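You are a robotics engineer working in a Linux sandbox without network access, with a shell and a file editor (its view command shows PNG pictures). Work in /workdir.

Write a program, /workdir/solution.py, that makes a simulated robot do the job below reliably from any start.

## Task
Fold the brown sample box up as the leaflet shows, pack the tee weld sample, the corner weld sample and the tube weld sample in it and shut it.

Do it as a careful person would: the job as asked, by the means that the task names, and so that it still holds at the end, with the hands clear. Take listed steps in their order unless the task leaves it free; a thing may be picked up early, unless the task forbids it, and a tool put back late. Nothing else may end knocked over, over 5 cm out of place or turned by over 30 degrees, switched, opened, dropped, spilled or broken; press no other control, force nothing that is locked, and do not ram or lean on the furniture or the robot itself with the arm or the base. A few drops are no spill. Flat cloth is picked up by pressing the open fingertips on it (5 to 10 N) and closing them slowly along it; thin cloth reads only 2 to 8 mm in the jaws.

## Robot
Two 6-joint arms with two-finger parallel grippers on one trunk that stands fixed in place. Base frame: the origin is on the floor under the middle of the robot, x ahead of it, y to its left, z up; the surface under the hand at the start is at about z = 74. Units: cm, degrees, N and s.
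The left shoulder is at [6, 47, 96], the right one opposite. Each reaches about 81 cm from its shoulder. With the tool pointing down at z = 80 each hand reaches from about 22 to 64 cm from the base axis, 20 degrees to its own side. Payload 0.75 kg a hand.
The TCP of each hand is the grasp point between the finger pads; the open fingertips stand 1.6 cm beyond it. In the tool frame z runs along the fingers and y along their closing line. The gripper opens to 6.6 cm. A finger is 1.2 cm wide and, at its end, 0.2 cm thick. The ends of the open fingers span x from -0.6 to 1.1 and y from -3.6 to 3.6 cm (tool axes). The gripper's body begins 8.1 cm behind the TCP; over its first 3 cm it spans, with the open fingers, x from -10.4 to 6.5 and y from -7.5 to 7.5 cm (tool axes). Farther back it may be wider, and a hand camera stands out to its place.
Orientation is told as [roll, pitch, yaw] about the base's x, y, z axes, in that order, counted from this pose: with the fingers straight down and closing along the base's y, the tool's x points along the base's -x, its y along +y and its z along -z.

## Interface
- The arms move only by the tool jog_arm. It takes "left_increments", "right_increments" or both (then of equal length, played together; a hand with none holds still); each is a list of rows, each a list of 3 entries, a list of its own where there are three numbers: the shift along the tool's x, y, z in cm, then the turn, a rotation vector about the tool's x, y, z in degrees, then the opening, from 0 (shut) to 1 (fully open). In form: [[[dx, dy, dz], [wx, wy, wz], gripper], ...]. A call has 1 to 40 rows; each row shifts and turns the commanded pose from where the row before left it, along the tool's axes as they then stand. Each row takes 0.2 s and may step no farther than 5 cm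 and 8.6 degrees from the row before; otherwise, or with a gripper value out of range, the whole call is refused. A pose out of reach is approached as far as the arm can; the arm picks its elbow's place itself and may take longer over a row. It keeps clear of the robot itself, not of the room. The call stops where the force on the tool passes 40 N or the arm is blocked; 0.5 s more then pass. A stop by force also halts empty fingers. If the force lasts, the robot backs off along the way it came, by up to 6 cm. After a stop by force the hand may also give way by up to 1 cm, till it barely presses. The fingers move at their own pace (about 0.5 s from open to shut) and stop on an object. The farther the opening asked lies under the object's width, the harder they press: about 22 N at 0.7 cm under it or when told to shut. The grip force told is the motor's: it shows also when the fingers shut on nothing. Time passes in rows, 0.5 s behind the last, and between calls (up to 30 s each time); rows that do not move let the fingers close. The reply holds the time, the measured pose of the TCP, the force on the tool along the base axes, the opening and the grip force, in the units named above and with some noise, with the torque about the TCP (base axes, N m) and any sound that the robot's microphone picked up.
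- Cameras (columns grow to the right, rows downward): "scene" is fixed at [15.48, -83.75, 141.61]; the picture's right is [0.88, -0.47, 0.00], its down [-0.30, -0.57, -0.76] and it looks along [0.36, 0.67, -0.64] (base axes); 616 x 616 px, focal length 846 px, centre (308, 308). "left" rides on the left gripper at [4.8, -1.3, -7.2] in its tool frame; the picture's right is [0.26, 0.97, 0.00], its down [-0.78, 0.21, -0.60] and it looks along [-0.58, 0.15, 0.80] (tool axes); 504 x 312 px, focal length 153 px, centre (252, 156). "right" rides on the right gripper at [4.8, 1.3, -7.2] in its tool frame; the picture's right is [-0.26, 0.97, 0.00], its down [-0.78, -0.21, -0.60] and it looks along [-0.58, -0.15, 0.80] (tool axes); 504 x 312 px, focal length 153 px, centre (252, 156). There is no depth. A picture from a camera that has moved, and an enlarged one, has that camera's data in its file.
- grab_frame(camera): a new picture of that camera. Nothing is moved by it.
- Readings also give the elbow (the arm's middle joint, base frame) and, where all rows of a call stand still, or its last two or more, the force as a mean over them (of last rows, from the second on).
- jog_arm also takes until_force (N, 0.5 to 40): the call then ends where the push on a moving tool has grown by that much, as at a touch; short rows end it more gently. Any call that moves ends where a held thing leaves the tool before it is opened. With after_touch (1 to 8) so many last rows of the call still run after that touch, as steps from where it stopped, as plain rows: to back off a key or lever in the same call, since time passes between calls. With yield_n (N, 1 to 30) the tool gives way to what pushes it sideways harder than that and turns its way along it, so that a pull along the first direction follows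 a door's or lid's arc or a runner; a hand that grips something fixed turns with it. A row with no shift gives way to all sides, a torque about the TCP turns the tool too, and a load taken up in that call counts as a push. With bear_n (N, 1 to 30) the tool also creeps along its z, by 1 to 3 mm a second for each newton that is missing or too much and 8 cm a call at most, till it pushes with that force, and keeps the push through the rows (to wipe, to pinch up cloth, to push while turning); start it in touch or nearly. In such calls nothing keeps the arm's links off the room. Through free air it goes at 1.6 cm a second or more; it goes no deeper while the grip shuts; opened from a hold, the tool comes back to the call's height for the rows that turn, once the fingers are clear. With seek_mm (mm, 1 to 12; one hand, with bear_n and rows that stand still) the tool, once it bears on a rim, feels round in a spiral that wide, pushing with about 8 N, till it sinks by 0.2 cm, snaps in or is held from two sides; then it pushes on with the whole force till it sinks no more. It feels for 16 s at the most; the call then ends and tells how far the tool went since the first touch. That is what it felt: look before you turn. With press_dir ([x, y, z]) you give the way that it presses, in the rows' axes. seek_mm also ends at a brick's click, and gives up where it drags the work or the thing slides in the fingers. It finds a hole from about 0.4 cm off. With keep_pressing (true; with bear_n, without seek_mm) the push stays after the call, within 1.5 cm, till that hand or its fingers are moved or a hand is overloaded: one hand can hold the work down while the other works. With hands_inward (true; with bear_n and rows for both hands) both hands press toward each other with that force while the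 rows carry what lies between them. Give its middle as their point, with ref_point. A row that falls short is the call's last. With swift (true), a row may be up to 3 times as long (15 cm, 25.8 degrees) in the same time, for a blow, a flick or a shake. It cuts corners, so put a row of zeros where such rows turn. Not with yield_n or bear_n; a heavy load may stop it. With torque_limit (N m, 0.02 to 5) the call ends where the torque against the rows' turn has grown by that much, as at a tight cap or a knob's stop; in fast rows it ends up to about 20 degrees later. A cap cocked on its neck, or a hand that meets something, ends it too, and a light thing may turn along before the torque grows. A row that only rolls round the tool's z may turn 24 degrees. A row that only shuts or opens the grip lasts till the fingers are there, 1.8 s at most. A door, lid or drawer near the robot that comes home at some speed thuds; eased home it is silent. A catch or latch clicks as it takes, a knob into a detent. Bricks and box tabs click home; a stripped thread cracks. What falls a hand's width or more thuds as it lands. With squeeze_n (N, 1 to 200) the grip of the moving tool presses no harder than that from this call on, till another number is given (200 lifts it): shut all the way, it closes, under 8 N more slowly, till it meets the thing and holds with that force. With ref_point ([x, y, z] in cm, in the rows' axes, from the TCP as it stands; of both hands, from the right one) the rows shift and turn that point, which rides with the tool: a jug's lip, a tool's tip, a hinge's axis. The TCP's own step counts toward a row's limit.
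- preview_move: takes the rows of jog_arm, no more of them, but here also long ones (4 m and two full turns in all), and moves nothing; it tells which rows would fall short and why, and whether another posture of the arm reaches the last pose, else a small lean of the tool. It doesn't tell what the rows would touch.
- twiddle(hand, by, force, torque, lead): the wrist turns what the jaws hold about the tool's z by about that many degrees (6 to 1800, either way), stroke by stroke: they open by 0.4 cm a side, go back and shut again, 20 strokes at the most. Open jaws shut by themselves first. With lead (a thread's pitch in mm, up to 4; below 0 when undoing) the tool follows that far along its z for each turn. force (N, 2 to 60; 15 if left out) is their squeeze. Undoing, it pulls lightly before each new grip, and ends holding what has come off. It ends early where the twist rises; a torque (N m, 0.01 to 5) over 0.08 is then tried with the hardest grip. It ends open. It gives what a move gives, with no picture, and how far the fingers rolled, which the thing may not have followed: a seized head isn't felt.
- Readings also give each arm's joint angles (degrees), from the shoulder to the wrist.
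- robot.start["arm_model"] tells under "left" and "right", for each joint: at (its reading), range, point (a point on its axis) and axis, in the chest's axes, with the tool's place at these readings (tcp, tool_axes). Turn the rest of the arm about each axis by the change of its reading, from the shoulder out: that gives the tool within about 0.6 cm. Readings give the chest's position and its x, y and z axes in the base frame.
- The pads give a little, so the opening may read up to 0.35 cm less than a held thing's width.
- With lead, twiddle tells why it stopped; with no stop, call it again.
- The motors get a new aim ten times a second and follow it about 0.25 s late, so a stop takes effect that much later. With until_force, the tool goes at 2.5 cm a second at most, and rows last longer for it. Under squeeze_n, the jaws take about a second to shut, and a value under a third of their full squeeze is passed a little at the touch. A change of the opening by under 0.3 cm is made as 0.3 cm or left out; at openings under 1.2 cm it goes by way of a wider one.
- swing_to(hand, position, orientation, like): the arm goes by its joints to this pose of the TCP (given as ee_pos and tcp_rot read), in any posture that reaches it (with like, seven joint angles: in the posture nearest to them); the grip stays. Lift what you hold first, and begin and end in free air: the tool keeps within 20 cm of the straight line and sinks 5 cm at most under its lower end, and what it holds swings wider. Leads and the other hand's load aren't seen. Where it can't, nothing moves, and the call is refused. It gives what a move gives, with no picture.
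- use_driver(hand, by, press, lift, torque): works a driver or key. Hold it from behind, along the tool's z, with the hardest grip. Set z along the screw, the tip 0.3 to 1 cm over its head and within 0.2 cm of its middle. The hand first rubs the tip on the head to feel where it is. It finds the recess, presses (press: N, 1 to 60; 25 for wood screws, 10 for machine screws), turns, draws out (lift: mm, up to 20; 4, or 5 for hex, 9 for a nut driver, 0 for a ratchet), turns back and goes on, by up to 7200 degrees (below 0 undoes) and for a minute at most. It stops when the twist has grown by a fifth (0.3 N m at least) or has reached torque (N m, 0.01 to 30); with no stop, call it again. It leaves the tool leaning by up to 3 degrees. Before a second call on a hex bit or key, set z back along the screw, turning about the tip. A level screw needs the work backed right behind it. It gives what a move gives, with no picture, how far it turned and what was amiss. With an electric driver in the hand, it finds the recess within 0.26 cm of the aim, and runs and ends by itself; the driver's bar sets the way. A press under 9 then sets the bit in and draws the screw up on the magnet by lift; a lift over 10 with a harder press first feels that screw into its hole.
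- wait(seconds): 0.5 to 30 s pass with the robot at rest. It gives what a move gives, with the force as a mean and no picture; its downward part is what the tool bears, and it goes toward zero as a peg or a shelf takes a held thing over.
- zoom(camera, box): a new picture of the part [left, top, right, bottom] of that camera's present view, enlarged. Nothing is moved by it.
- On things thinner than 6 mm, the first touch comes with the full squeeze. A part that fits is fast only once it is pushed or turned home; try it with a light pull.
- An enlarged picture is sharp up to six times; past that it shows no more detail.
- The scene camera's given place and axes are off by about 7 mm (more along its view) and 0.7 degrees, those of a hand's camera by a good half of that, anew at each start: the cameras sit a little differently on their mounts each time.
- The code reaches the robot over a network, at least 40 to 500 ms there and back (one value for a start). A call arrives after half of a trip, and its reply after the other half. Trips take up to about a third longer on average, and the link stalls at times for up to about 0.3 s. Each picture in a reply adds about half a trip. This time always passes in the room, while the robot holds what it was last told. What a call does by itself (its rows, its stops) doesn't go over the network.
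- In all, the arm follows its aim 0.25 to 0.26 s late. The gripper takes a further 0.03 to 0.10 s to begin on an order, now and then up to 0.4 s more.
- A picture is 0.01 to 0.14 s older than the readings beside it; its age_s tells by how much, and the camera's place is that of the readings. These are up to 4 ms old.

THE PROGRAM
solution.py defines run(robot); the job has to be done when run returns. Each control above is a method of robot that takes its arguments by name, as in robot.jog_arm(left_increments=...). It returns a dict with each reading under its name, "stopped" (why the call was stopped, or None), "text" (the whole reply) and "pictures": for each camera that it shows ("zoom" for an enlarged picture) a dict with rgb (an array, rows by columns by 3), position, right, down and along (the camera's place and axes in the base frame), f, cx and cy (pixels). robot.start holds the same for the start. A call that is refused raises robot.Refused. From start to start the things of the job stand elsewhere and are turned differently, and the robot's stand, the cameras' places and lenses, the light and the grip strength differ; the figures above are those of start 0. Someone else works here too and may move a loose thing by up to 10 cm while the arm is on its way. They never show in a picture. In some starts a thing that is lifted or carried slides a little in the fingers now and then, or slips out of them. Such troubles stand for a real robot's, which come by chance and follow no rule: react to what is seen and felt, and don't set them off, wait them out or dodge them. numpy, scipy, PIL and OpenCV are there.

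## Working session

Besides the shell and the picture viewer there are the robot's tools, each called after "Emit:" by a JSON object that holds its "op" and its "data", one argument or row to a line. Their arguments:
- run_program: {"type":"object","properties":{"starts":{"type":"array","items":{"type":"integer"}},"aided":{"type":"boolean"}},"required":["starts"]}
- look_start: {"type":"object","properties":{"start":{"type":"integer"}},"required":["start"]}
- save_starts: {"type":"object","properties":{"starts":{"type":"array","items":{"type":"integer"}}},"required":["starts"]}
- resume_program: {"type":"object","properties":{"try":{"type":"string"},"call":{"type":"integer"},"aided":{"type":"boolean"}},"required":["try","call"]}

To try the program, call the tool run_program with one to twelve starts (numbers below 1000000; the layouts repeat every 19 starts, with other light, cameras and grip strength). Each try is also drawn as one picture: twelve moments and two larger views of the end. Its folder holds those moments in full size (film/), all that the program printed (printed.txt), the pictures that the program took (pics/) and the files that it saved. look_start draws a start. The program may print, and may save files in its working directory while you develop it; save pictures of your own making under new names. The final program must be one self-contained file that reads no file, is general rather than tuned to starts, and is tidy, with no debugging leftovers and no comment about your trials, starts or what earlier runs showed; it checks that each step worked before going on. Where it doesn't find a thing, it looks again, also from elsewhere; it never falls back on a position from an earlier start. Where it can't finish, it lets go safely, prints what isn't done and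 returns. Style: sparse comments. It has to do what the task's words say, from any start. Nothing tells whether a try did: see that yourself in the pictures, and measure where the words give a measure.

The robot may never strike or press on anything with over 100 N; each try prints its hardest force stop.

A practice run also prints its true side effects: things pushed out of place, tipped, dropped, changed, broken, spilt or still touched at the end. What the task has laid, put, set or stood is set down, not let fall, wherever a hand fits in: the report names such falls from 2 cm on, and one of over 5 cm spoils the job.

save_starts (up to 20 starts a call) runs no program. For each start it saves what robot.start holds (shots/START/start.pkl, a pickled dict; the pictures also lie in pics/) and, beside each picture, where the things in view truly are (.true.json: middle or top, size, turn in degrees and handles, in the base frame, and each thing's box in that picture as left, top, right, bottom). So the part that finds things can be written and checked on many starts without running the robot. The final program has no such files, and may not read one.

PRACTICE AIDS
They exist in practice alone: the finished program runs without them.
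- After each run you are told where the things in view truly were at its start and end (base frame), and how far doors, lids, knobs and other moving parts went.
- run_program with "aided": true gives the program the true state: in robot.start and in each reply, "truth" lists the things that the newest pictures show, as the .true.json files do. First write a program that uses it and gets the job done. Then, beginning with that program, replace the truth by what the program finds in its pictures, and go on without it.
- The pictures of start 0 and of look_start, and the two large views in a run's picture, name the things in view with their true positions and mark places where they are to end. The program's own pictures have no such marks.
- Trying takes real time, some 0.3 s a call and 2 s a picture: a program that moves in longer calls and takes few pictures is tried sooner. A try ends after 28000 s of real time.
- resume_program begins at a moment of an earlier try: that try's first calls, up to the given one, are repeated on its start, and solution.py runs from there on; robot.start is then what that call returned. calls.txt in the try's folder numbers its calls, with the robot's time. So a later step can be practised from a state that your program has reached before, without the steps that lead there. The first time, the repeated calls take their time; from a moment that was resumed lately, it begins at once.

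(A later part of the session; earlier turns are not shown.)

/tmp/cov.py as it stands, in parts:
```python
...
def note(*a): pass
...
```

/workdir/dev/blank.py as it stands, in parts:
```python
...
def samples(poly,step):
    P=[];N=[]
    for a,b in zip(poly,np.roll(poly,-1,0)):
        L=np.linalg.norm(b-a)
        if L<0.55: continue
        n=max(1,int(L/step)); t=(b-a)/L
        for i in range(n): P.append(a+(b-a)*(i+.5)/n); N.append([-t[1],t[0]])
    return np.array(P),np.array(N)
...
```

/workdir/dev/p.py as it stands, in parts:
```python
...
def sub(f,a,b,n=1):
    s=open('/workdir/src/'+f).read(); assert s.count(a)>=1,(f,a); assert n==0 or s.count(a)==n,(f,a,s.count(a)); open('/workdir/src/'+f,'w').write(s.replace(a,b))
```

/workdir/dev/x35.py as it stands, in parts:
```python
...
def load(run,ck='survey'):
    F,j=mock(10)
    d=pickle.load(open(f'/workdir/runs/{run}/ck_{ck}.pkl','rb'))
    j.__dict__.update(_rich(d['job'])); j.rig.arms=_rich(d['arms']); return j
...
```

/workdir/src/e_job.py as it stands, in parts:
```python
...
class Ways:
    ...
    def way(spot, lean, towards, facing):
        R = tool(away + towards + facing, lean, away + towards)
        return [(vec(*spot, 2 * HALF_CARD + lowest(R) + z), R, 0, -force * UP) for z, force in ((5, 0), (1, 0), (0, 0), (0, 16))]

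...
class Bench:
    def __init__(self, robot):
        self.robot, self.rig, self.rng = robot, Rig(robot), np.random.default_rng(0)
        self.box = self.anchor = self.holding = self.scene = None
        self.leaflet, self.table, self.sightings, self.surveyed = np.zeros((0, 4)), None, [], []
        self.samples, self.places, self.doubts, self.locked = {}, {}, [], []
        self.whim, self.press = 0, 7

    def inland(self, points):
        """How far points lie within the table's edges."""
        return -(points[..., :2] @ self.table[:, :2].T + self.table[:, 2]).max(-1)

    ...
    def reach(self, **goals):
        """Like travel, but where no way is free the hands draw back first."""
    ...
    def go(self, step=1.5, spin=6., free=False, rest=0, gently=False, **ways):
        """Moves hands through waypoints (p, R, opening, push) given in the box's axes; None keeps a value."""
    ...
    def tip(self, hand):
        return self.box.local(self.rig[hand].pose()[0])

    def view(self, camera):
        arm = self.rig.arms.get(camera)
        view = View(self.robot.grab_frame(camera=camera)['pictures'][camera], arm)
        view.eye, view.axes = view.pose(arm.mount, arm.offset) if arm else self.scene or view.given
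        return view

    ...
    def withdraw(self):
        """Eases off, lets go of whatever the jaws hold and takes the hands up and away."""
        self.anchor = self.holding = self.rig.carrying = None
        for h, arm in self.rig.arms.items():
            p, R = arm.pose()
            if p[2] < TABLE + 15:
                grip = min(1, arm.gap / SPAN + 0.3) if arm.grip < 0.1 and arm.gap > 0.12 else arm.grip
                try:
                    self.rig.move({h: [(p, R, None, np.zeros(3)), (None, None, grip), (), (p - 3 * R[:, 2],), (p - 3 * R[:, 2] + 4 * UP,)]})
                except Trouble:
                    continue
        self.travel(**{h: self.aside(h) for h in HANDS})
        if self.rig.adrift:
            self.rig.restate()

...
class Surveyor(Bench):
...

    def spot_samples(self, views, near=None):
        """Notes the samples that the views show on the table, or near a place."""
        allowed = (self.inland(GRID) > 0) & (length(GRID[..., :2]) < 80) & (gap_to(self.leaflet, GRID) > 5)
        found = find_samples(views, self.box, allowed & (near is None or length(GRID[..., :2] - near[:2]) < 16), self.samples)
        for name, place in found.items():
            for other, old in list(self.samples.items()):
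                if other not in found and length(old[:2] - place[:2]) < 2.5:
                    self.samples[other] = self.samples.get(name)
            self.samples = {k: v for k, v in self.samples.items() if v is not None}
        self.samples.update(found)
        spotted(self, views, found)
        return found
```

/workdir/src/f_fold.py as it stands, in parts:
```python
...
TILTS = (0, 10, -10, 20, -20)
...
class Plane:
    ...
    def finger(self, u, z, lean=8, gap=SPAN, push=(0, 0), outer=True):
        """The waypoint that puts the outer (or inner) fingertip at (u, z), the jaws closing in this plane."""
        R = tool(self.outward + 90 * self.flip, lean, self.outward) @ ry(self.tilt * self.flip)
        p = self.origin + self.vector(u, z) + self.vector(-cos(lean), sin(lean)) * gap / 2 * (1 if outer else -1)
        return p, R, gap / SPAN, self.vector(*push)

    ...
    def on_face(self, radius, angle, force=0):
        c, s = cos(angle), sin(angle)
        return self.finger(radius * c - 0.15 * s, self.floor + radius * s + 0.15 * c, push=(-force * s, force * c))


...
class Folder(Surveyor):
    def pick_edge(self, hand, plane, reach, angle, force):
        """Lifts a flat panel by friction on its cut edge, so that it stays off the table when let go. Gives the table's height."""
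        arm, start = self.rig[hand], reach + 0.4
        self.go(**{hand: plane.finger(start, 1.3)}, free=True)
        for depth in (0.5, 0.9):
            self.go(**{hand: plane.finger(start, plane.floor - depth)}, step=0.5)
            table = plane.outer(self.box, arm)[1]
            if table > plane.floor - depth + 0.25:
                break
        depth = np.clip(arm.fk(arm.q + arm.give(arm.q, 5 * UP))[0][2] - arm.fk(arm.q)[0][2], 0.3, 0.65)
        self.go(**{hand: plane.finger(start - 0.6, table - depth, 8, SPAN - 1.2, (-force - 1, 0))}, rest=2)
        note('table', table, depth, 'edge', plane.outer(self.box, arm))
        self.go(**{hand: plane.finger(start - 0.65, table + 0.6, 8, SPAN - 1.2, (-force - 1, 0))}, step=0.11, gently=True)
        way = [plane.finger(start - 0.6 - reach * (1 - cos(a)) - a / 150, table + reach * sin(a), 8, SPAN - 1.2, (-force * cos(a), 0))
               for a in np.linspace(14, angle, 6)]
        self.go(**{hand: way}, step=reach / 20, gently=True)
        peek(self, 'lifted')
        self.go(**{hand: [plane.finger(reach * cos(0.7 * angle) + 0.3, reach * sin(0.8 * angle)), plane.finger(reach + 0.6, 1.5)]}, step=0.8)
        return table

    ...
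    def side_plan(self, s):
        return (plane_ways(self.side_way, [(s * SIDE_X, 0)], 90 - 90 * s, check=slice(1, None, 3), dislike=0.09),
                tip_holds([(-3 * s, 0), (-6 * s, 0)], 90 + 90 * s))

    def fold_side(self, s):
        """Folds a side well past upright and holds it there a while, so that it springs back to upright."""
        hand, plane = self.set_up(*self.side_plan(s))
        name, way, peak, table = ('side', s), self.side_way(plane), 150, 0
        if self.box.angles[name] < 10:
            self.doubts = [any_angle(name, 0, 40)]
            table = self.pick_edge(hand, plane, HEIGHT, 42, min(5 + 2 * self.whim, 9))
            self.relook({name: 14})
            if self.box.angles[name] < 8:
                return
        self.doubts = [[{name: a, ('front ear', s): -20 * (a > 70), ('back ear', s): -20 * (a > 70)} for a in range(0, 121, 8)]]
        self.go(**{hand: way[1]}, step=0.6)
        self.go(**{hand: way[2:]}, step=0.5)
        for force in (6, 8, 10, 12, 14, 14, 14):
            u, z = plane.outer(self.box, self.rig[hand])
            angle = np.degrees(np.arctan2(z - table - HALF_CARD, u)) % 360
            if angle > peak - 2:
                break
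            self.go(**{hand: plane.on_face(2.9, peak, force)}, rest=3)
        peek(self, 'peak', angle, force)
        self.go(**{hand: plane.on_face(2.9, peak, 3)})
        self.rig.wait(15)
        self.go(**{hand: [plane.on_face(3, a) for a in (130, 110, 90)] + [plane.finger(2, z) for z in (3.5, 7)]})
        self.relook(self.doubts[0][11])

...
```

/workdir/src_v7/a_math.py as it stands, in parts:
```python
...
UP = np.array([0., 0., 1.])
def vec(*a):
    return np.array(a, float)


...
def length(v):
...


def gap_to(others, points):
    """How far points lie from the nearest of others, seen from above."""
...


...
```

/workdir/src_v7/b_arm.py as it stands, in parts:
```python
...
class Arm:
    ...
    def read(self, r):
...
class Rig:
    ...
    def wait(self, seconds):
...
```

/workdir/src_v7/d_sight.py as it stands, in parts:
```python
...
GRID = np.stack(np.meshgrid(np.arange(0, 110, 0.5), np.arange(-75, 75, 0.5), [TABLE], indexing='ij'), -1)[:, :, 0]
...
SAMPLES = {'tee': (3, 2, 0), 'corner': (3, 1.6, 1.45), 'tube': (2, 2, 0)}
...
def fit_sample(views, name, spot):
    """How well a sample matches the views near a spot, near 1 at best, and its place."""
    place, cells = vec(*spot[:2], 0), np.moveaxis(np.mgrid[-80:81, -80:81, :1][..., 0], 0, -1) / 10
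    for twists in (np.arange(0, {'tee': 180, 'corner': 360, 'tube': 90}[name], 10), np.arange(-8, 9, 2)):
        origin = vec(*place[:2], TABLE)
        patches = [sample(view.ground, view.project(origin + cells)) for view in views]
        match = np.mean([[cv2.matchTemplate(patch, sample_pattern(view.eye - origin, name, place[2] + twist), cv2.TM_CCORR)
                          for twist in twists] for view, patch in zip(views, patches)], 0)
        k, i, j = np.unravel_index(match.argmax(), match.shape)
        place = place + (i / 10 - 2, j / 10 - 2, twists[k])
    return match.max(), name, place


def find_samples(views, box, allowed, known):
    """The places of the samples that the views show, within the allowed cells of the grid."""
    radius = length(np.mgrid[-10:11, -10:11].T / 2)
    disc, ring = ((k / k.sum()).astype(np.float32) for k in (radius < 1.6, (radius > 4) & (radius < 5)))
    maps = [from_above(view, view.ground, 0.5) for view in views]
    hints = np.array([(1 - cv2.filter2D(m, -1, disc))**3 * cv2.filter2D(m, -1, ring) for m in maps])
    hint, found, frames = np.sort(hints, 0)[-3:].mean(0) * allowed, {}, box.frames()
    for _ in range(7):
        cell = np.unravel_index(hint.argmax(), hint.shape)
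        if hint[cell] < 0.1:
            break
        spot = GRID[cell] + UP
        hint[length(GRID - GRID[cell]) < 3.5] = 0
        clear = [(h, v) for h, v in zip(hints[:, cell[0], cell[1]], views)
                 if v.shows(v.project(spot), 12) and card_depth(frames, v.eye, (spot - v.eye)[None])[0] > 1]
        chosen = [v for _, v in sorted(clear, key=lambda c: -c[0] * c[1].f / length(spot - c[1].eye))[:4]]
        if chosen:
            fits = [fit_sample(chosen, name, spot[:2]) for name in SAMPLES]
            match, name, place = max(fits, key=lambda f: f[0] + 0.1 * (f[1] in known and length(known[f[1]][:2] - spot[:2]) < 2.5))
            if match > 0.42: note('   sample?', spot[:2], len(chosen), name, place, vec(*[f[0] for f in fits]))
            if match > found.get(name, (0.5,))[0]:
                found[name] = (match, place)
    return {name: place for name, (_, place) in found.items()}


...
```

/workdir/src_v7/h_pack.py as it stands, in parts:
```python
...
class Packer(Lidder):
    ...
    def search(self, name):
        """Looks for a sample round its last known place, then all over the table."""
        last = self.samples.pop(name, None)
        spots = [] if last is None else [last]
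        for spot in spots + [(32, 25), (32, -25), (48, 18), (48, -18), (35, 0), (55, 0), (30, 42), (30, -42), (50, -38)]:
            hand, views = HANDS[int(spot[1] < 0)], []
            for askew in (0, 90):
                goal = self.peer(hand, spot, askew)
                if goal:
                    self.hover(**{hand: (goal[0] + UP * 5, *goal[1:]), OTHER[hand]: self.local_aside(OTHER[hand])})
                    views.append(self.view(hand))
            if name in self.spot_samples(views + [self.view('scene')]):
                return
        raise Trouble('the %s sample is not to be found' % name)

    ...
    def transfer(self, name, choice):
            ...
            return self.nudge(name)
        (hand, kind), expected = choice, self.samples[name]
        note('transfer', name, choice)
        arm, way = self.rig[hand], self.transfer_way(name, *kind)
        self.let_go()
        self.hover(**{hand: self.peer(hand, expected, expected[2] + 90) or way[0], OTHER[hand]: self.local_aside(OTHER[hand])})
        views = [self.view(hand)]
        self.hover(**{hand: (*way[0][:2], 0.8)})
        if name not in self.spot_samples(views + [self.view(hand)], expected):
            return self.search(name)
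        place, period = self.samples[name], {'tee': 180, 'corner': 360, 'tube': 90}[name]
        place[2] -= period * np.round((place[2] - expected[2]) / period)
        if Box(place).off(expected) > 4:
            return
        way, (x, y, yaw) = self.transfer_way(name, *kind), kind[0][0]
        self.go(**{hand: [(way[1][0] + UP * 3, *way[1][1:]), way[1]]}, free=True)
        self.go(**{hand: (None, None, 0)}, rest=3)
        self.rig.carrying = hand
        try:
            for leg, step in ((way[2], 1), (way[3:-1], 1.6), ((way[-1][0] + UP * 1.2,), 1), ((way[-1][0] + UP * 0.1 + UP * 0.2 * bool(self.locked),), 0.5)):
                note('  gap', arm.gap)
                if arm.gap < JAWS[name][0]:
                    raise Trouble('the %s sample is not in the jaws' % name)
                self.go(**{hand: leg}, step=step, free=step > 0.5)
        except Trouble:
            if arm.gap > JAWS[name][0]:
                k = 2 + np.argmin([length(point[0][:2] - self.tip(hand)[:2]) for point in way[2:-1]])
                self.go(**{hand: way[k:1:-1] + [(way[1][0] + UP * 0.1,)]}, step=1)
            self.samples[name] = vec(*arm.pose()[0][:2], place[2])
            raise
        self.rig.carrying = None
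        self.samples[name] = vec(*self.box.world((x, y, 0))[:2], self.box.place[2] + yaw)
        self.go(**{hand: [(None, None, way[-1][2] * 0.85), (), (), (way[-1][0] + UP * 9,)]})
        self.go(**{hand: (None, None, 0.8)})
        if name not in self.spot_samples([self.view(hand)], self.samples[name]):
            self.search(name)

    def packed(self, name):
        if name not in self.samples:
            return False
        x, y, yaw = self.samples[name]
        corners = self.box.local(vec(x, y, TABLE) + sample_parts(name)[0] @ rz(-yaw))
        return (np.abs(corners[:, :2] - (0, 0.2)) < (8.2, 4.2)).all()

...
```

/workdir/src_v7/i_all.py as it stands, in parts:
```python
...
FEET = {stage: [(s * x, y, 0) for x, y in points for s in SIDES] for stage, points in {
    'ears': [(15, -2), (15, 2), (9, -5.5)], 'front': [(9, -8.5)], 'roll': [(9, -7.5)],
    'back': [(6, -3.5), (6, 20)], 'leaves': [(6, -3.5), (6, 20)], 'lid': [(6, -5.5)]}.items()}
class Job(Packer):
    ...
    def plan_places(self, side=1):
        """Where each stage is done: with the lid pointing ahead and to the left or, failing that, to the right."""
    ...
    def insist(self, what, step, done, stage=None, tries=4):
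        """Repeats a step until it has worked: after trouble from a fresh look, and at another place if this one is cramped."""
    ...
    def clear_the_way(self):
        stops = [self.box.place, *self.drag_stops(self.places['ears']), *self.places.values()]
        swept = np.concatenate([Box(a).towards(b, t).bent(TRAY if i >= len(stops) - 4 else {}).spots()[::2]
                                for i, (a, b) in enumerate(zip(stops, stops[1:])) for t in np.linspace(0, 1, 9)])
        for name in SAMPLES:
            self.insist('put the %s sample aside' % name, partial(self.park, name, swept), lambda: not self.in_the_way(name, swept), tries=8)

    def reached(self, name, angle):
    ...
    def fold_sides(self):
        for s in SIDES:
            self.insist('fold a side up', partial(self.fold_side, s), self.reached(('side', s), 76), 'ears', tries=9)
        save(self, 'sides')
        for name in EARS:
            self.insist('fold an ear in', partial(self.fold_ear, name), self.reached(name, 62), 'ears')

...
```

```bash
cd /workdir && cp -r src src_v8 && cat > /tmp/p1.py <<'E'
exec(open('/workdir/dev/p.py').read())
# places, side pick
sub('i_all.py', "'ears': [(15, -2), (15, 2), (9, -5.5)]", "'ears': [(15, -2), (15, 2), (7, -4)]")
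sub('f_fold.py', "90 - 90 * s, check=slice(1, None, 3), dislike=0.09)", "90 - 90 * s, TILTS[:3], slice(1, None, 3), 0.15)")
sub('f_fold.py', "self.go(**{hand: plane.finger(start, 1.3)}, free=True)", "self.go(**{hand: plane.finger(start + 0.3, 1.3)}, free=True)")
sub('f_fold.py', "self.go(**{hand: plane.finger(start, plane.floor - depth)}, step=0.5)", "self.go(**{hand: plane.finger(start + 0.3, plane.floor - depth)}, step=0.5)")
sub('f_fold.py', "min(5 + 2 * self.whim, 9))", "min(5.6 + 1.5 * self.whim, 7))")
sub('f_fold.py', """        self.go(**{hand: way[1]}, step=0.6)
        self.go(**{hand: way[2:]}, step=0.5)
        for force in (6,""", """        holder, hold = self.holding
        self.go(**{hand: way[1], holder: (vec(*self.tip(holder)[:2], hold[-1][0][2]),)}, step=0.6)
        self.go(**{hand: way[2:]}, step=0.5)
        for force in (6,""")
sub('f_fold.py', """        self.rig.wait(15)
        self.go(**{hand: [plane.on_face(3, a)""", """        self.rig.wait(15)
        self.creased.add(name)
        self.go(**{hand: [plane.on_face(3, a)""")
sub('e_job.py', "self.whim, self.press = 0, 7", "self.creased, self.handled, self.whim, self.press = set(), set(), 0, 7")
sub('i_all.py', "self.reached(('side', s), 76), 'ears', tries=9)", "lambda: ('side', s) in self.creased and self.box.angles['side', s] > 74,\n                        'ears', tries=9)")
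# samples
sub('d_sight.py', '''def find_samples(views, box, allowed, known):
    """The places of the samples that the views show, within the allowed cells of the grid."""''',
'''def find_samples(views, box, allowed, needed):
    """The places of the samples that the views show in the allowed cells of the grid; needed gives, for a spot, the match that each must reach."""''')
sub('d_sight.py', """            fits = [fit_sample(chosen, name, spot[:2]) for name in SAMPLES]
            match, name, place = max(fits, key=lambda f: f[0] + 0.1 * (f[1] in known and length(known[f[1]][:2] - spot[:2]) < 2.5))
            if match > 0.42: note('   sample?', spot[:2], len(chosen), name, place, vec(*[f[0] for f in fits]))
            if match > found.get(name, (0.5,))[0]:
                found[name] = (match, place)
""", """            fits = {name: fit_sample(chosen, name, spot[:2]) for name in SAMPLES}
            spare, name = max((match - needed(name, place), name) for name, (match, place) in fits.items())
            note('   sample?', spot[:2], len(chosen), name, spare, fits[name][1], vec(*[f[0] for f in fits.values()])) if max(f[0] for f in fits.values()) > 0.45 else 0
            if spare > found.get(name, (0,))[0]:
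                found[name] = (spare, fits[name][1])
""")
sub('d_sight.py', "return match.max(), name, place", "return match.max(), place")
sub('e_job.py', '''    def spot_samples(self, views, near=None):
        """Notes the samples that the views show on the table, or near a place."""
        allowed = (self.inland(GRID) > 0) & (length(GRID[..., :2]) < 80) & (gap_to(self.leaflet, GRID) > 5)
        found = find_samples(views, self.box, allowed & (near is None or length(GRID[..., :2] - near[:2]) < 16), self.samples)
''', '''    def spot_samples(self, views, sought=None, within=99):
        """Notes the samples that the views show on the table, or near the sought one. A sample that has been handled keeps its name."""
        def needed(name, place):
            here = {other for other, old in self.samples.items() if length(old[:2] - place[:2]) < 2.5}
            if name in here:
                return 0.3 if name in self.handled else 0.48
            return 9 if (here | {name} - {sought}) & self.handled else 0.6 if sought else 0.5

        allowed = (self.inland(GRID) > 0) & (length(GRID[..., :2]) < 80) & (gap_to(self.leaflet, GRID) > 5)
        found = find_samples(views, self.box, allowed & (length(GRID[..., :2] - self.samples.get(sought, UP)[:2]) < within), needed)
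''')
sub('h_pack.py', "if name in self.spot_samples(views + [self.view('scene')]):", "if name in self.spot_samples(views + [self.view('scene')], name):")
sub('h_pack.py', "self.spot_samples(views + [self.view(hand)], expected):", "self.spot_samples(views + [self.view(hand)], name, 16):")
sub('h_pack.py', "self.spot_samples([self.view(hand)], self.samples[name]):", "self.spot_samples([self.view(hand)], name, 16):")
sub('h_pack.py', """        self.rig.carrying = None
        self.samples[name] = vec(""", """        self.rig.carrying = None
        self.handled.add(name)
        self.samples[name] = vec(""")
sub('i_all.py', """        for name in SAMPLES:
            self.insist('pack the %s sample' % name, partial(self.pack, name), partial(self.packed, name), tries=9)
""", """        for name in [*SAMPLES] * 2:
            self.insist('pack the %s sample' % name, partial(self.pack, name), partial(self.packed, name), tries=9)
""")
E
python3 /tmp/p1.py; grep -n "fit_sample\|find_samples\|spot_samples" src/*.py dev/*.py | cut -c1-140; grep -B2 -A14 "STEP pack" runs/109_start216/log.txt | grep -v "  gap\|look" | cut -c1-170 | head -70
```

```text
src/d_sight.py:263:def fit_sample(views, name, spot):
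src/d_sight.py:276:def find_samples(views, box, allowed, needed):
src/d_sight.py:293:            fits = {name: fit_sample(chosen, name, spot[:2]) for name in SAMPLES}
src/e_job.py:401:    def spot_samples(self, views, sought=None, within=99):
src/e_job.py:410:        found = find_samples(views, self.box, allowed & (length(GRID[..., :2] - self.samples.get(sought, UP)[:2]) < within)
src/h_pack.py:76:            if name in self.spot_samples(views + [self.view('scene')], name):
src/h_pack.py:123:        if name not in self.spot_samples(views + [self.view(hand)], name, 16):
src/h_pack.py:150:        if name not in self.spot_samples([self.view(hand)], name, 16):
src/i_all.py:110:        self.spot_samples(views)
dev/x2.py:12:    t=time.time(); r=find_samples(V[:1],b,allowed); t=time.time()-t
dev/x3.py:10:    print(n,[(k[:4],x['centre'][:2]) for k,x in T.items() if 'weld' in k]); r=find_samples(V[:1],b,allowed)
dev/x4.py:10:    j.relook=relook; j.spot_samples=lambda *a:j.samples
CHECKPOINT carried #440 t=825 real 841
STEP pack the tee sample 0
transfer tee ('left', ((((-3.7972224645290718), (24.103623006098736), (129.1304522884197)), []), 180, (0, 18)))
   sample? [62.5 28. ] 1 corner [ 63.8  27.6 238. ] [0.39 0.5  0.38]
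   sample? [61.5  9.5] 1 corner [ 63.2  10.7 290. ] [0.34 0.46 0.32]
   sample? [67.  35.5] 1 corner [ 66.4  33.8 238. ] [0.36 0.46 0.38]
   sample? [65.5 32. ] 1 corner [ 66.4  33.8 238. ] [0.37 0.46 0.38]
   sample? [54.5 29. ] 1 corner [ 55.   29.7 216. ] [0.38 0.83 0.23]
   sample? [64.  7.] 1 corner [ 63.3  10.8 292. ] [0.28 0.47 0.25]
  spotted #447 t=836 corner [ 55.   29.7 216. ] err[  0.9  -0.4 360. ]
   sample? [55.5 30. ] 2 corner [ 55.1  29.9 216. ] [0.44 0.65 0.34]
   sample? [32.5 25. ] 1 tee [32.4 25.2 -2. ] [0.92 0.75 0.63]
   sample? [ 68. -13.] 1 corner [ 68.4 -11.6 146. ] [0.38 0.45 0.42]
   sample? [43.5 53.5] 1 corner [ 43.6  53.5 296. ] [0.35 0.42 0.37]
  spotted #452 t=842 corner [ 55.1  29.9 216. ] err[  1.   -0.2 360. ] tee [32.4 25.2 -2. ] err[0.8 0.1 0. ]
STEP pack the tee sample 1
transfer tee ('left', ((((-3.914856416327923), (23.99040418495624), (91.12177365405782)), []), 180, (0, 0)))
   sample? [32. 25.] 2 tee [32.4 25.  -2. ] [0.94 0.68 0.71]
  spotted #459 t=852 tee [32.4 25.  -2. ] err[ 0.8 -0.1  0. ]
   sample? [45.5 20.5] 1 tee [45.  20.2 58. ] [0.95 0.66 0.72]
   sample? [55. 30.] 1 corner [ 54.9  30.  216. ] [0.57 0.94 0.35]
   sample? [40. 30.] 1 corner [40.4 31.  90. ] [0.35 0.44 0.35]
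   sample? [53.5 21.5] 1 corner [54.4 22.5 40. ] [0.37 0.47 0.38]
   sample? [39.  33.5] 1 corner [40.4 31.  90. ] [0.35 0.44 0.33]
   sample? [57. 22.] 1 corner [54.4 22.5 40. ] [0.37 0.47 0.38]
  spotted #468 t=869 tee [45.  20.2 58. ] err[ 0.8 -0.2  0. ] corner [ 54.9  30.  216. ] err[  0.8  -0.1 360. ]
STEP pack the tee sample 2
transfer tee ('left', (((-5, 0.3, 270), [(-13.8, 24), (-13.8, 7), (-9, 0.5)]), 0, (-15, 0)))
   sample? [44.5 20. ] 2 tee [45.1 20.2 58. ] [0.94 0.75 0.7 ]
   sample? [33.5 15.5] 1 corner [ 34.3  15.2 228. ] [0.3  0.44 0.29]
   sample? [56.  24.5] 1 corner [ 56.9  25.2 218. ] [0.37 0.48 0.34]
   sample? [54.5 29.5] 1 corner [ 55.1  30.  216. ] [0.77 0.95 0.55]
   sample? [59.5 24.5] 1 corner [ 56.9  25.2 218. ] [0.37 0.48 0.34]
  spotted #475 t=878 tee [45.1 20.2 58. ] err[ 0.9 -0.2  0. ] corner [ 55.1  30.  216. ] err[  1.   -0.1 360. ]
   sample? [31.5  1.5] 1 tee [31.3  0.6 56. ] [0.95 0.66 0.71]
   sample? [28.5 15. ] 1 corner [ 28.6  15.4 268. ] [0.31 0.45 0.27]
  spotted #484 t=900 tee [31.3  0.6 56. ] err[  0.7  -0.1 179. ]
STEP pack the corner sample 0
transfer corner ('left', ((((1.8537929068505283), (24.64800938789371), (-51.349514342673274)), []), 0, (0, 0)))
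   sample? [54.5 29.5] 2 corner [ 55.   29.8 216. ] [0.59 0.96 0.41]
   sample? [42.  29.5] 1 corner [42.1 29.2 20. ] [0.37 0.47 0.34]
   sample? [63.5 26.5] 1 corner [64.6 27.1 18. ] [0.37 0.44 0.35]
  spotted #491 t=910 corner [ 55.   29.8 216. ] err[  0.9  -0.3 360. ]
   sample? [49.5 19. ] 1 corner [ 49.7  18.  276. ] [0.59 0.97 0.41]
   sample? [41.5 22.5] 1 corner [ 41.   23.5 308. ] [0.36 0.46 0.37]
   sample? [57.5 24.5] 1 corner [57.3 25.5 78. ] [0.38 0.46 0.37]
   sample? [38.5 24.5] 1 corner [ 40.8  22.4 354. ] [0.36 0.44 0.37]
   sample? [60. 27.] 1 corner [ 58.2  24.4 202. ] [0.37 0.45 0.36]
  spotted #500 t=927 corner [ 49.7  18.  276. ] err[  0.8  -0.4 360. ]
STEP pack the corner sample 1
transfer corner ('left', (((0, 0.3, 90), [(-13.8, 24), (-13.8, 7), (-9, 0.5)]), 180, (0, 0)))
   sample? [50.  18.5] 2 corner [ 49.8  18.1 276. ] [0.78 0.91 0.57]
   sample? [56. 29.] 1 corner [ 56.5  29.2 216. ] [0.37 0.45 0.36]
   sample? [59. 31.] 1 corner [ 56.5  29.2 216. ] [0.37 0.45 0.36]
  spotted #507 t=936 corner [ 49.8  18.1 276. ] err[  0.9  -0.3 360. ]
   sample? [35.5 -1.5] 1 corner [35.3 -1.9 56. ] [0.74 0.94 0.49]
   sample? [30.5  0. ] 1 tee [31.2  0.5 56. ] [0.92 0.77 0.72]
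  spotted #516 t=958 corner [35.3 -1.9 56. ] err[ 0.6 -0.2 -1. ] tee [31.2  0.5 56. ] err[  0.6  -0.2 179. ]
STEP pack the tube sample 0
transfer tube ('right', (((5, 0.3, 90), []), 90, (0, 0)))
   sample? [ 47.5 -25.5] 2 tube [ 47.6 -25.   28. ] [0.37 0.32 0.93]
   sample? [ 54. -14.] 1 corner [ 54.5 -13.6  42. ] [0.35 0.45 0.34]
   sample? [ 40.5 -35.5] 1 corner [ 41.5 -34.4  82. ] [0.29 0.45 0.31]
   sample? [ 33. -19.] 1 corner [ 36.6 -22.1 320. ] [0.36 0.47 0.37]
  spotted #523 t=970 tube [ 47.6 -25.   28. ] err[  0.7  -0.3 180. ]
   sample? [40.  -5.5] 1 tube [39.8 -4.8 58. ] [0.39 0.33 0.91]
   sample? [ 39.5 -15.5] 1 corner [ 38.9 -17.5 252. ] [0.37 0.45 0.33]
   sample? [ 39.5 -19. ] 1 corner [ 38.9 -17.5 252. ] [0.37 0.45 0.35]
```

```bash
cd /workdir && cat > /tmp/p2.py <<'E'
exec(open('/workdir/dev/p.py').read())
sub('e_job.py', "return 0.3 if name in self.handled else 0.48", "return 0.42 if name in self.handled else 0.48")
sub('h_pack.py', """        self.rig.carrying = hand
        try:""", """        self.rig.carrying = hand
        self.handled.discard(name)
        try:""")
sub('h_pack.py', """        if name not in self.samples:
            return False
        x, y, yaw""", """        if name not in self.samples or name not in self.handled:
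            return False
        x, y, yaw""")
sub('d_sight.py', """            note('   sample?', spot[:2], len(chosen), name, spare, fits[name][1], vec(*[f[0] for f in fits.values()])) if max(f[0] for f in fits.values()) > 0.45 else 0
""", """            if max(f[0] for f in fits.values()) > 0.5: note('   sample?', spot[:2], len(chosen), name, spare, fits[name][1], vec(*[f[0] for f in fits.values()]))
""")
E
python3 /tmp/p2.py; timeout 500 python3 dev/x6.py "[10,3,0]"; python3 - <<'E'
import sys; sys.argv=['x']
exec(open('/workdir/dev/x35.py').read())
j=load('109_start219'); j.plan_places()
E
dev/mk.sh "" ""
```

```text
10 26s 66:[ 6 18  8  4  3] 237:[ 2 13  4  1  1] 335:[2 8 3 0 3] 381:[ 3 12 12  1  8] 496:[ 2  7 10  2  1] 579:[ 2 10 11  6  6] 628:[ 2 11 15  3  5]
3 31s 44:[15 12 10  5  3] 221:[1 7 1 1 1] 338:[ 1  5  6 -1  3] 374:[ 3 10 26  1 11] 492:[ 2 10  8  1  0] 574:[ 3 11  9  7  6] 625:[ 2  8 10  3  5]
0 34s 101:[ 3 10 11  4  4] 278:[1 7 1 1 1] 395:[ 1  5  6 -1  3] 432:[ 3 10 26  1 11] 550:[ 2 10  8  1  0] 634:[ 3 11 10  8  6] 684:[ 2  8 10  3  5]
place ears (np.float64(0.34300764580713494), array([ 39. ,  -3.5, -54. ]))
place front (np.float64(1.344127410141512), array([ 43.5,   1.5, -52. ]))
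place roll (np.float64(1.5714285714285714), array([ 39.5,   0.5, -44. ]))
place back (np.float64(1.5835697180298638), array([ 38.,   0., -36.]))
place leaves (np.float64(0.22828343354905245), array([ 35.5,   3. , -12. ]))
place lid (np.float64(1.2144422349209127), array([ 36.5,   0.5, -39. ]))
```

Emit:
{"op": "run_program", "data": {
  "starts": [212,217,219,221,222,223,224,225,226,227,228,229],
  "aided": true
}}

```text
start 212: the program ran to its end; ended at 854 s after 556 calls; force stops 0; side effects: none; picture: runs/110_start212/film.png
truly, at the start (base frame, cm): brown sample box middle [37.2, 5.8, 74.1], turned -56.0 degrees; tee weld sample middle [22.3, 22.8, 75.0], turned -1.0 degrees; brown sample box inside top [37.3, 5.9, 74.3], turned -56.0 degrees; corner weld sample middle [28.0, 33.6, 75.0], turned 73.0 degrees; tube weld sample middle [55.1, -1.7, 75.0], turned -70.0 degrees; brown sample box front wall middle [30.9, 1.6, 74.1], turned to -0.0 degrees (shut 90.0, open 0.0); brown sample box wall top middle [29.0, 0.3, 74.1], turned to -0.0 degrees (shut 90.0, open 0.0); brown sample box inner wall middle [27.1, -1.0, 74.1], turned to 0.0 degrees (shut 90.0, open 0.0); brown sample box right front ear middle [37.0, -7.7, 74.1], turned to -0.0 degrees (shut 90.0, open 0.0); brown sample box right side middle [43.4, -3.4, 74.1], turned to 0.0 degrees (shut 90.0, open 0.0); brown sample box back wall middle [43.5, 10.1, 74.1], turned to -0.0 degrees (shut 90.0, open 0.0); brown sample box left front ear middle [24.5, 10.7, 74.1], turned to -0.0 degrees (shut 90.0, open 0.0); brown sample box right back ear middle [49.6, 0.9, 74.1], turned to 0.0 degrees (shut 90.0, open 0.0); brown sample box left side middle [30.9, 15.0, 74.1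], turned to 0.0 degrees (shut 90.0, open 0.0); brown sample box left back ear middle [37.2, 19.2, 74.1], turned to 0.0 degrees (shut 90.0, open 0.0); brown sample box lid middle [49.4, 14.1, 74.1], turned to -0.0 degrees (shut 90.0, open 0.0)
truly, at the end (base frame, cm): brown sample box middle [35.5, -3.5, 74.1], turned -31.0 degrees; brown sample box inside top [35.6, -3.4, 74.3], turned -31.0 degrees; brown sample box wall top middle [32.8, -8.1, 78.1], turned to 81.0 degrees (shut 90.0, open 0.0); brown sample box front wall middle [32.6, -8.4, 76.1], turned to 89.3 degrees (shut 90.0, open 0.0); brown sample box inner wall middle [33.0, -7.8, 76.2], turned to 97.8 degrees (shut 90.0, open 0.0); brown sample box lid flap middle [33.2, -7.4, 76.1], turned to 84.1 degrees (shut 90.0, open 0.0); brown sample box left back ear middle [32.3, 4.6, 76.1], turned to 89.3 degrees (shut 90.0, open 0.0); brown sample box left front ear middle [27.0, -4.7, 76.1], turned to 89.5 degrees (shut 90.0, open 0.0); brown sample box right side middle [43.4, -8.2, 76.1], turned to 90.0 degrees (shut 90.0, open 0.0); brown sample box right lid wing middle [43.1, -7.5, 76.4], turned to 96.9 degrees (shut 90.0, open 0.0); brown sample box left lid wing middle [28.4, 1.3, 76.4], turned to 96.5 degrees (shut 90.0, open 0.0); brown sample box lid middle [35.9, -2.9, 77.8], turned to 95.3 degrees (shut 90.0, open 0.0); brown sample box left side middle [27.6, 1.1, 76.1], turned to 89.7 degrees (shut 90.0, open 0.0); brown sample box back wall middle [38.5, 1.4, 76.1], turned to 87.0 degrees (shut 90.0, open 0.0); sample box leaflet middle [68.7, 26.6, 87.3], turned -48.0 degrees
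truly, parts that move: brown sample box front wall turns from 90 (shut) to 0 (open) degrees: -0 at the start, -0.2 to 91.6 on the way, 89.3 at the end; brown sample box wall top turns from 90 (shut) to 0 (open) degrees: -0 at the start, -0 to 98.3 on the way, 81 at the end; brown sample box inner wall turns from 90 (shut) to 0 (open) degrees: 0 at the start, 0 to 109.3 on the way, 97.8 at the end; brown sample box right front ear turns from 90 (shut) to 0 (open) degrees: -0 at the start, -69.8 to 167.6 on the way, 89.5 at the end; brown sample box right side turns from 90 (shut) to 0 (open) degrees: 0 at the start, 0 to 158.1 on the way, 90 at the end; brown sample box back wall turns from 90 (shut) to 0 (open) degrees: -0 at the start, -0.4 to 90.8 on the way, 87 at the end; brown sample box left front ear turns from 90 (shut) to 0 (open) degrees: -0 at the start, -56.5 to 166.5 on the way, 89.5 at the end; brown sample box right back ear turns from 90 (shut) to 0 (open) degrees: 0 at the start, -69.8 to 172 on the way, 93.6 at the end

start 217: the program ran to its end; ended at 767 s after 513 calls; force stops 0; side effects: none; picture: runs/110_start217/film.png
truly, at the start (base frame, cm): brown sample box middle [36.2, -3.8, 74.1], turned -35.0 degrees; tee weld sample middle [39.6, 24.8, 75.0], turned -35.0 degrees; brown sample box inside top [36.3, -3.6, 74.3], turned -35.0 degrees; corner weld sample middle [23.7, 20.0, 75.0], turned 99.0 degrees; tube weld sample middle [62.7, -18.0, 75.0], turned 59.0 degrees; brown sample box front wall middle [31.7, -10.0, 74.1], turned to -0.0 degrees (shut 90.0, open 0.0); brown sample box wall top middle [30.4, -11.8, 74.1], turned to -0.0 degrees (shut 90.0, open 0.0); brown sample box inner wall middle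 [29.1, -13.7, 74.1], turned to -0.0 degrees (shut 90.0, open 0.0); brown sample box right front ear middle [40.7, -16.5, 74.1], turned to -0.0 degrees (shut 90.0, open 0.0); brown sample box right side middle [45.2, -10.2, 74.1], turned to 0.0 degrees (shut 90.0, open 0.0); brown sample box left lid wing middle [36.6, 14.3, 74.1], turned to 0.0 degrees (shut 90.0, open 0.0); brown sample box left front ear middle [22.6, -3.7, 74.1], turned to -0.0 degrees (shut 90.0, open 0.0); brown sample box back wall middle [40.6, 2.5, 74.1], turned to -0.0 degrees (shut 90.0, open 0.0); brown sample box left side middle [27.1, 2.7, 74.1], turned to 0.0 degrees (shut 90.0, open 0.0); brown sample box left back ear middle [31.5, 8.8, 74.1], turned to 0.0 degrees (shut 90.0, open 0.0); brown sample box right back ear middle [49.6, -4.0, 74.1], turned to 0.0 degrees (shut 90.0, open 0.0)
truly, at the end (base frame, cm): brown sample box middle [32.2, -2.6, 74.1], turned -43.0 degrees; brown sample box inside top [32.3, -2.5, 74.3], turned -43.0 degrees; brown sample box right front ear middle [33.5, -11.1, 76.1], turned to 89.5 degrees (shut 90.0, open 0.0); brown sample box wall top middle [28.6, -6.6, 78.1], turned to 80.2 degrees (shut 90.0, open 0.0); brown sample box front wall middle [28.3, -6.8, 76.1], turned to 89.3 degrees (shut 90.0, open 0.0); brown sample box right side middle [38.9, -8.9, 76.1], turned to 90.6 degrees (shut 90.0, open 0.0); brown sample box right lid wing middle [38.7, -8.1, 76.7], turned to 98.0 degrees (shut 90.0, open 0.0); brown sample box inner wall middle [28.8, -6.3, 76.3], turned to 98.6 degrees (shut 90.0, open 0.0); brown sample box lid flap middle [29.1, -5.9, 76.5], turned to 86.3 degrees (shut 90.0, open 0.0); brown sample box left lid wing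 middle [26.3, 3.5, 76.7], turned to 97.0 degrees (shut 90.0, open 0.0); brown sample box left side middle [25.6, 3.6, 76.1], turned to 91.9 degrees (shut 90.0, open 0.0); brown sample box lid middle [32.7, -2.1, 78.1], turned to 92.9 degrees (shut 90.0, open 0.0); brown sample box right back ear middle [40.9, -3.5, 76.1], turned to 90.9 degrees (shut 90.0, open 0.0); brown sample box back wall middle [36.1, 1.6, 76.1], turned to 86.9 degrees (shut 90.0, open 0.0); sample box leaflet middle [68.1, 24.0, 87.3], turned -33.0 degrees
truly, parts that move: brown sample box front wall turns from 90 (shut) to 0 (open) degrees: -0 at the start, -0.9 to 91.3 on the way, 89.3 at the end; brown sample box wall top turns from 90 (shut) to 0 (open) degrees: -0 at the start, -0 to 98.9 on the way, 80.2 at the end; brown sample box inner wall turns from 90 (shut) to 0 (open) degrees: -0 at the start, -0 to 110.1 on the way, 98.6 at the end; brown sample box right front ear turns from 90 (shut) to 0 (open) degrees: -0 at the start, -72.1 to 166.5 on the way, 89.5 at the end; brown sample box right side turns from 90 (shut) to 0 (open) degrees: 0 at the start, 0 to 158.8 on the way, 90.6 at the end; brown sample box left lid wing turns from 90 (shut) to 0 (open) degrees: 0 at the start, 0 to 171 on the way, 97 at the end; brown sample box left front ear turns from 90 (shut) to 0 (open) degrees: -0 at the start, -69.4 to 158.9 on the way, 89.5 at the end; brown sample box back wall turns from 90 (shut) to 0 (open) degrees: -0 at the start, -0.1 to 91.2 on the way, 86.9 at the end

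start 219: the program ran to its end; ended at 979 s after 579 calls; force stops 2, the hardest at 40 N; side effects: none; picture: runs/110_start219/film.png
truly, at the start (base frame, cm): brown sample box middle [40.6, 12.9, 74.1], turned -64.0 degrees; tee weld sample middle [35.9, 34.5, 75.0], turned 124.0 degrees; brown sample box inside top [40.7, 13.0, 74.3], turned -64.0 degrees; corner weld sample middle [24.6, 31.6, 75.0], turned -96.0 degrees; tube weld sample middle [52.8, -5.5, 75.0], turned -95.0 degrees; sample box leaflet middle [62.1, 42.7, 87.3], turned -39.0 degrees; brown sample box inner wall middle [29.6, 7.6, 74.1], turned to 0.0 degrees (shut 90.0, open 0.0); brown sample box right front ear middle [38.4, -0.5, 74.1], turned to -0.0 degrees (shut 90.0, open 0.0); brown sample box left back ear middle [42.5, 26.2, 74.1], turned to 0.0 degrees (shut 90.0, open 0.0); brown sample box wall top middle [31.6, 8.6, 74.1], turned to -0.0 degrees (shut 90.0, open 0.0); brown sample box left lid wing middle [49.7, 28.5, 74.1], turned to 0.0 degrees (shut 90.0, open 0.0); brown sample box front wall middle [33.7, 9.6, 74.1], turned to -0.0 degrees (shut 90.0, open 0.0); brown sample box left side middle [35.7, 22.9, 74.1], turned to 0.0 degrees (shut 90.0, open 0.0); brown sample box right side middle [45.4, 2.9, 74.1], turned to 0.0 degrees (shut 90.0, open 0.0); brown sample box left front ear middle [28.8, 19.5, 74.1], turned to -0.0 degrees (shut 90.0, open 0.0); brown sample box lid middle [53.8, 19.3, 74.1], turned to -0.0 degrees (shut 90.0, open 0.0)
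truly, at the end (base frame, cm): brown sample box middle [36.2, 0.0, 74.1], turned -38.0 degrees; brown sample box inside top [36.3, 0.2, 74.3], turned -38.0 degrees; brown sample box left lid wing middle [29.8, 5.8, 76.3], turned to 97.7 degrees (shut 90.0, open 0.0); brown sample box left side middle [29.0, 5.7, 76.1], turned to 90.7 degrees (shut 90.0, open 0.0); brown sample box wall top middle [32.8, -4.1, 78.1], turned to 79.8 degrees (shut 90.0, open 0.0); brown sample box front wall middle [32.6, -4.4, 76.1], turned to 89.3 degrees (shut 90.0, open 0.0); brown sample box inner wall middle [33.1, -3.9, 76.3], turned to 99.0 degrees (shut 90.0, open 0.0); brown sample box back wall middle [39.8, 4.6, 76.1], turned to 87.1 degrees (shut 90.0, open 0.0); brown sample box lid flap middle [33.4, -3.5, 75.9], turned to 82.8 degrees (shut 90.0, open 0.0); brown sample box right side middle [43.3, -5.6, 76.1], turned to 90.2 degrees (shut 90.0, open 0.0); brown sample box lid middle [36.6, 0.6, 77.7], turned to 96.6 degrees (shut 90.0, open 0.0); brown sample box right lid wing middle [43.2, -4.8, 76.3], turned to 96.4 degrees (shut 90.0, open 0.0); sample box leaflet middle [62.1, 42.7, 87.3], turned -39.0 degrees
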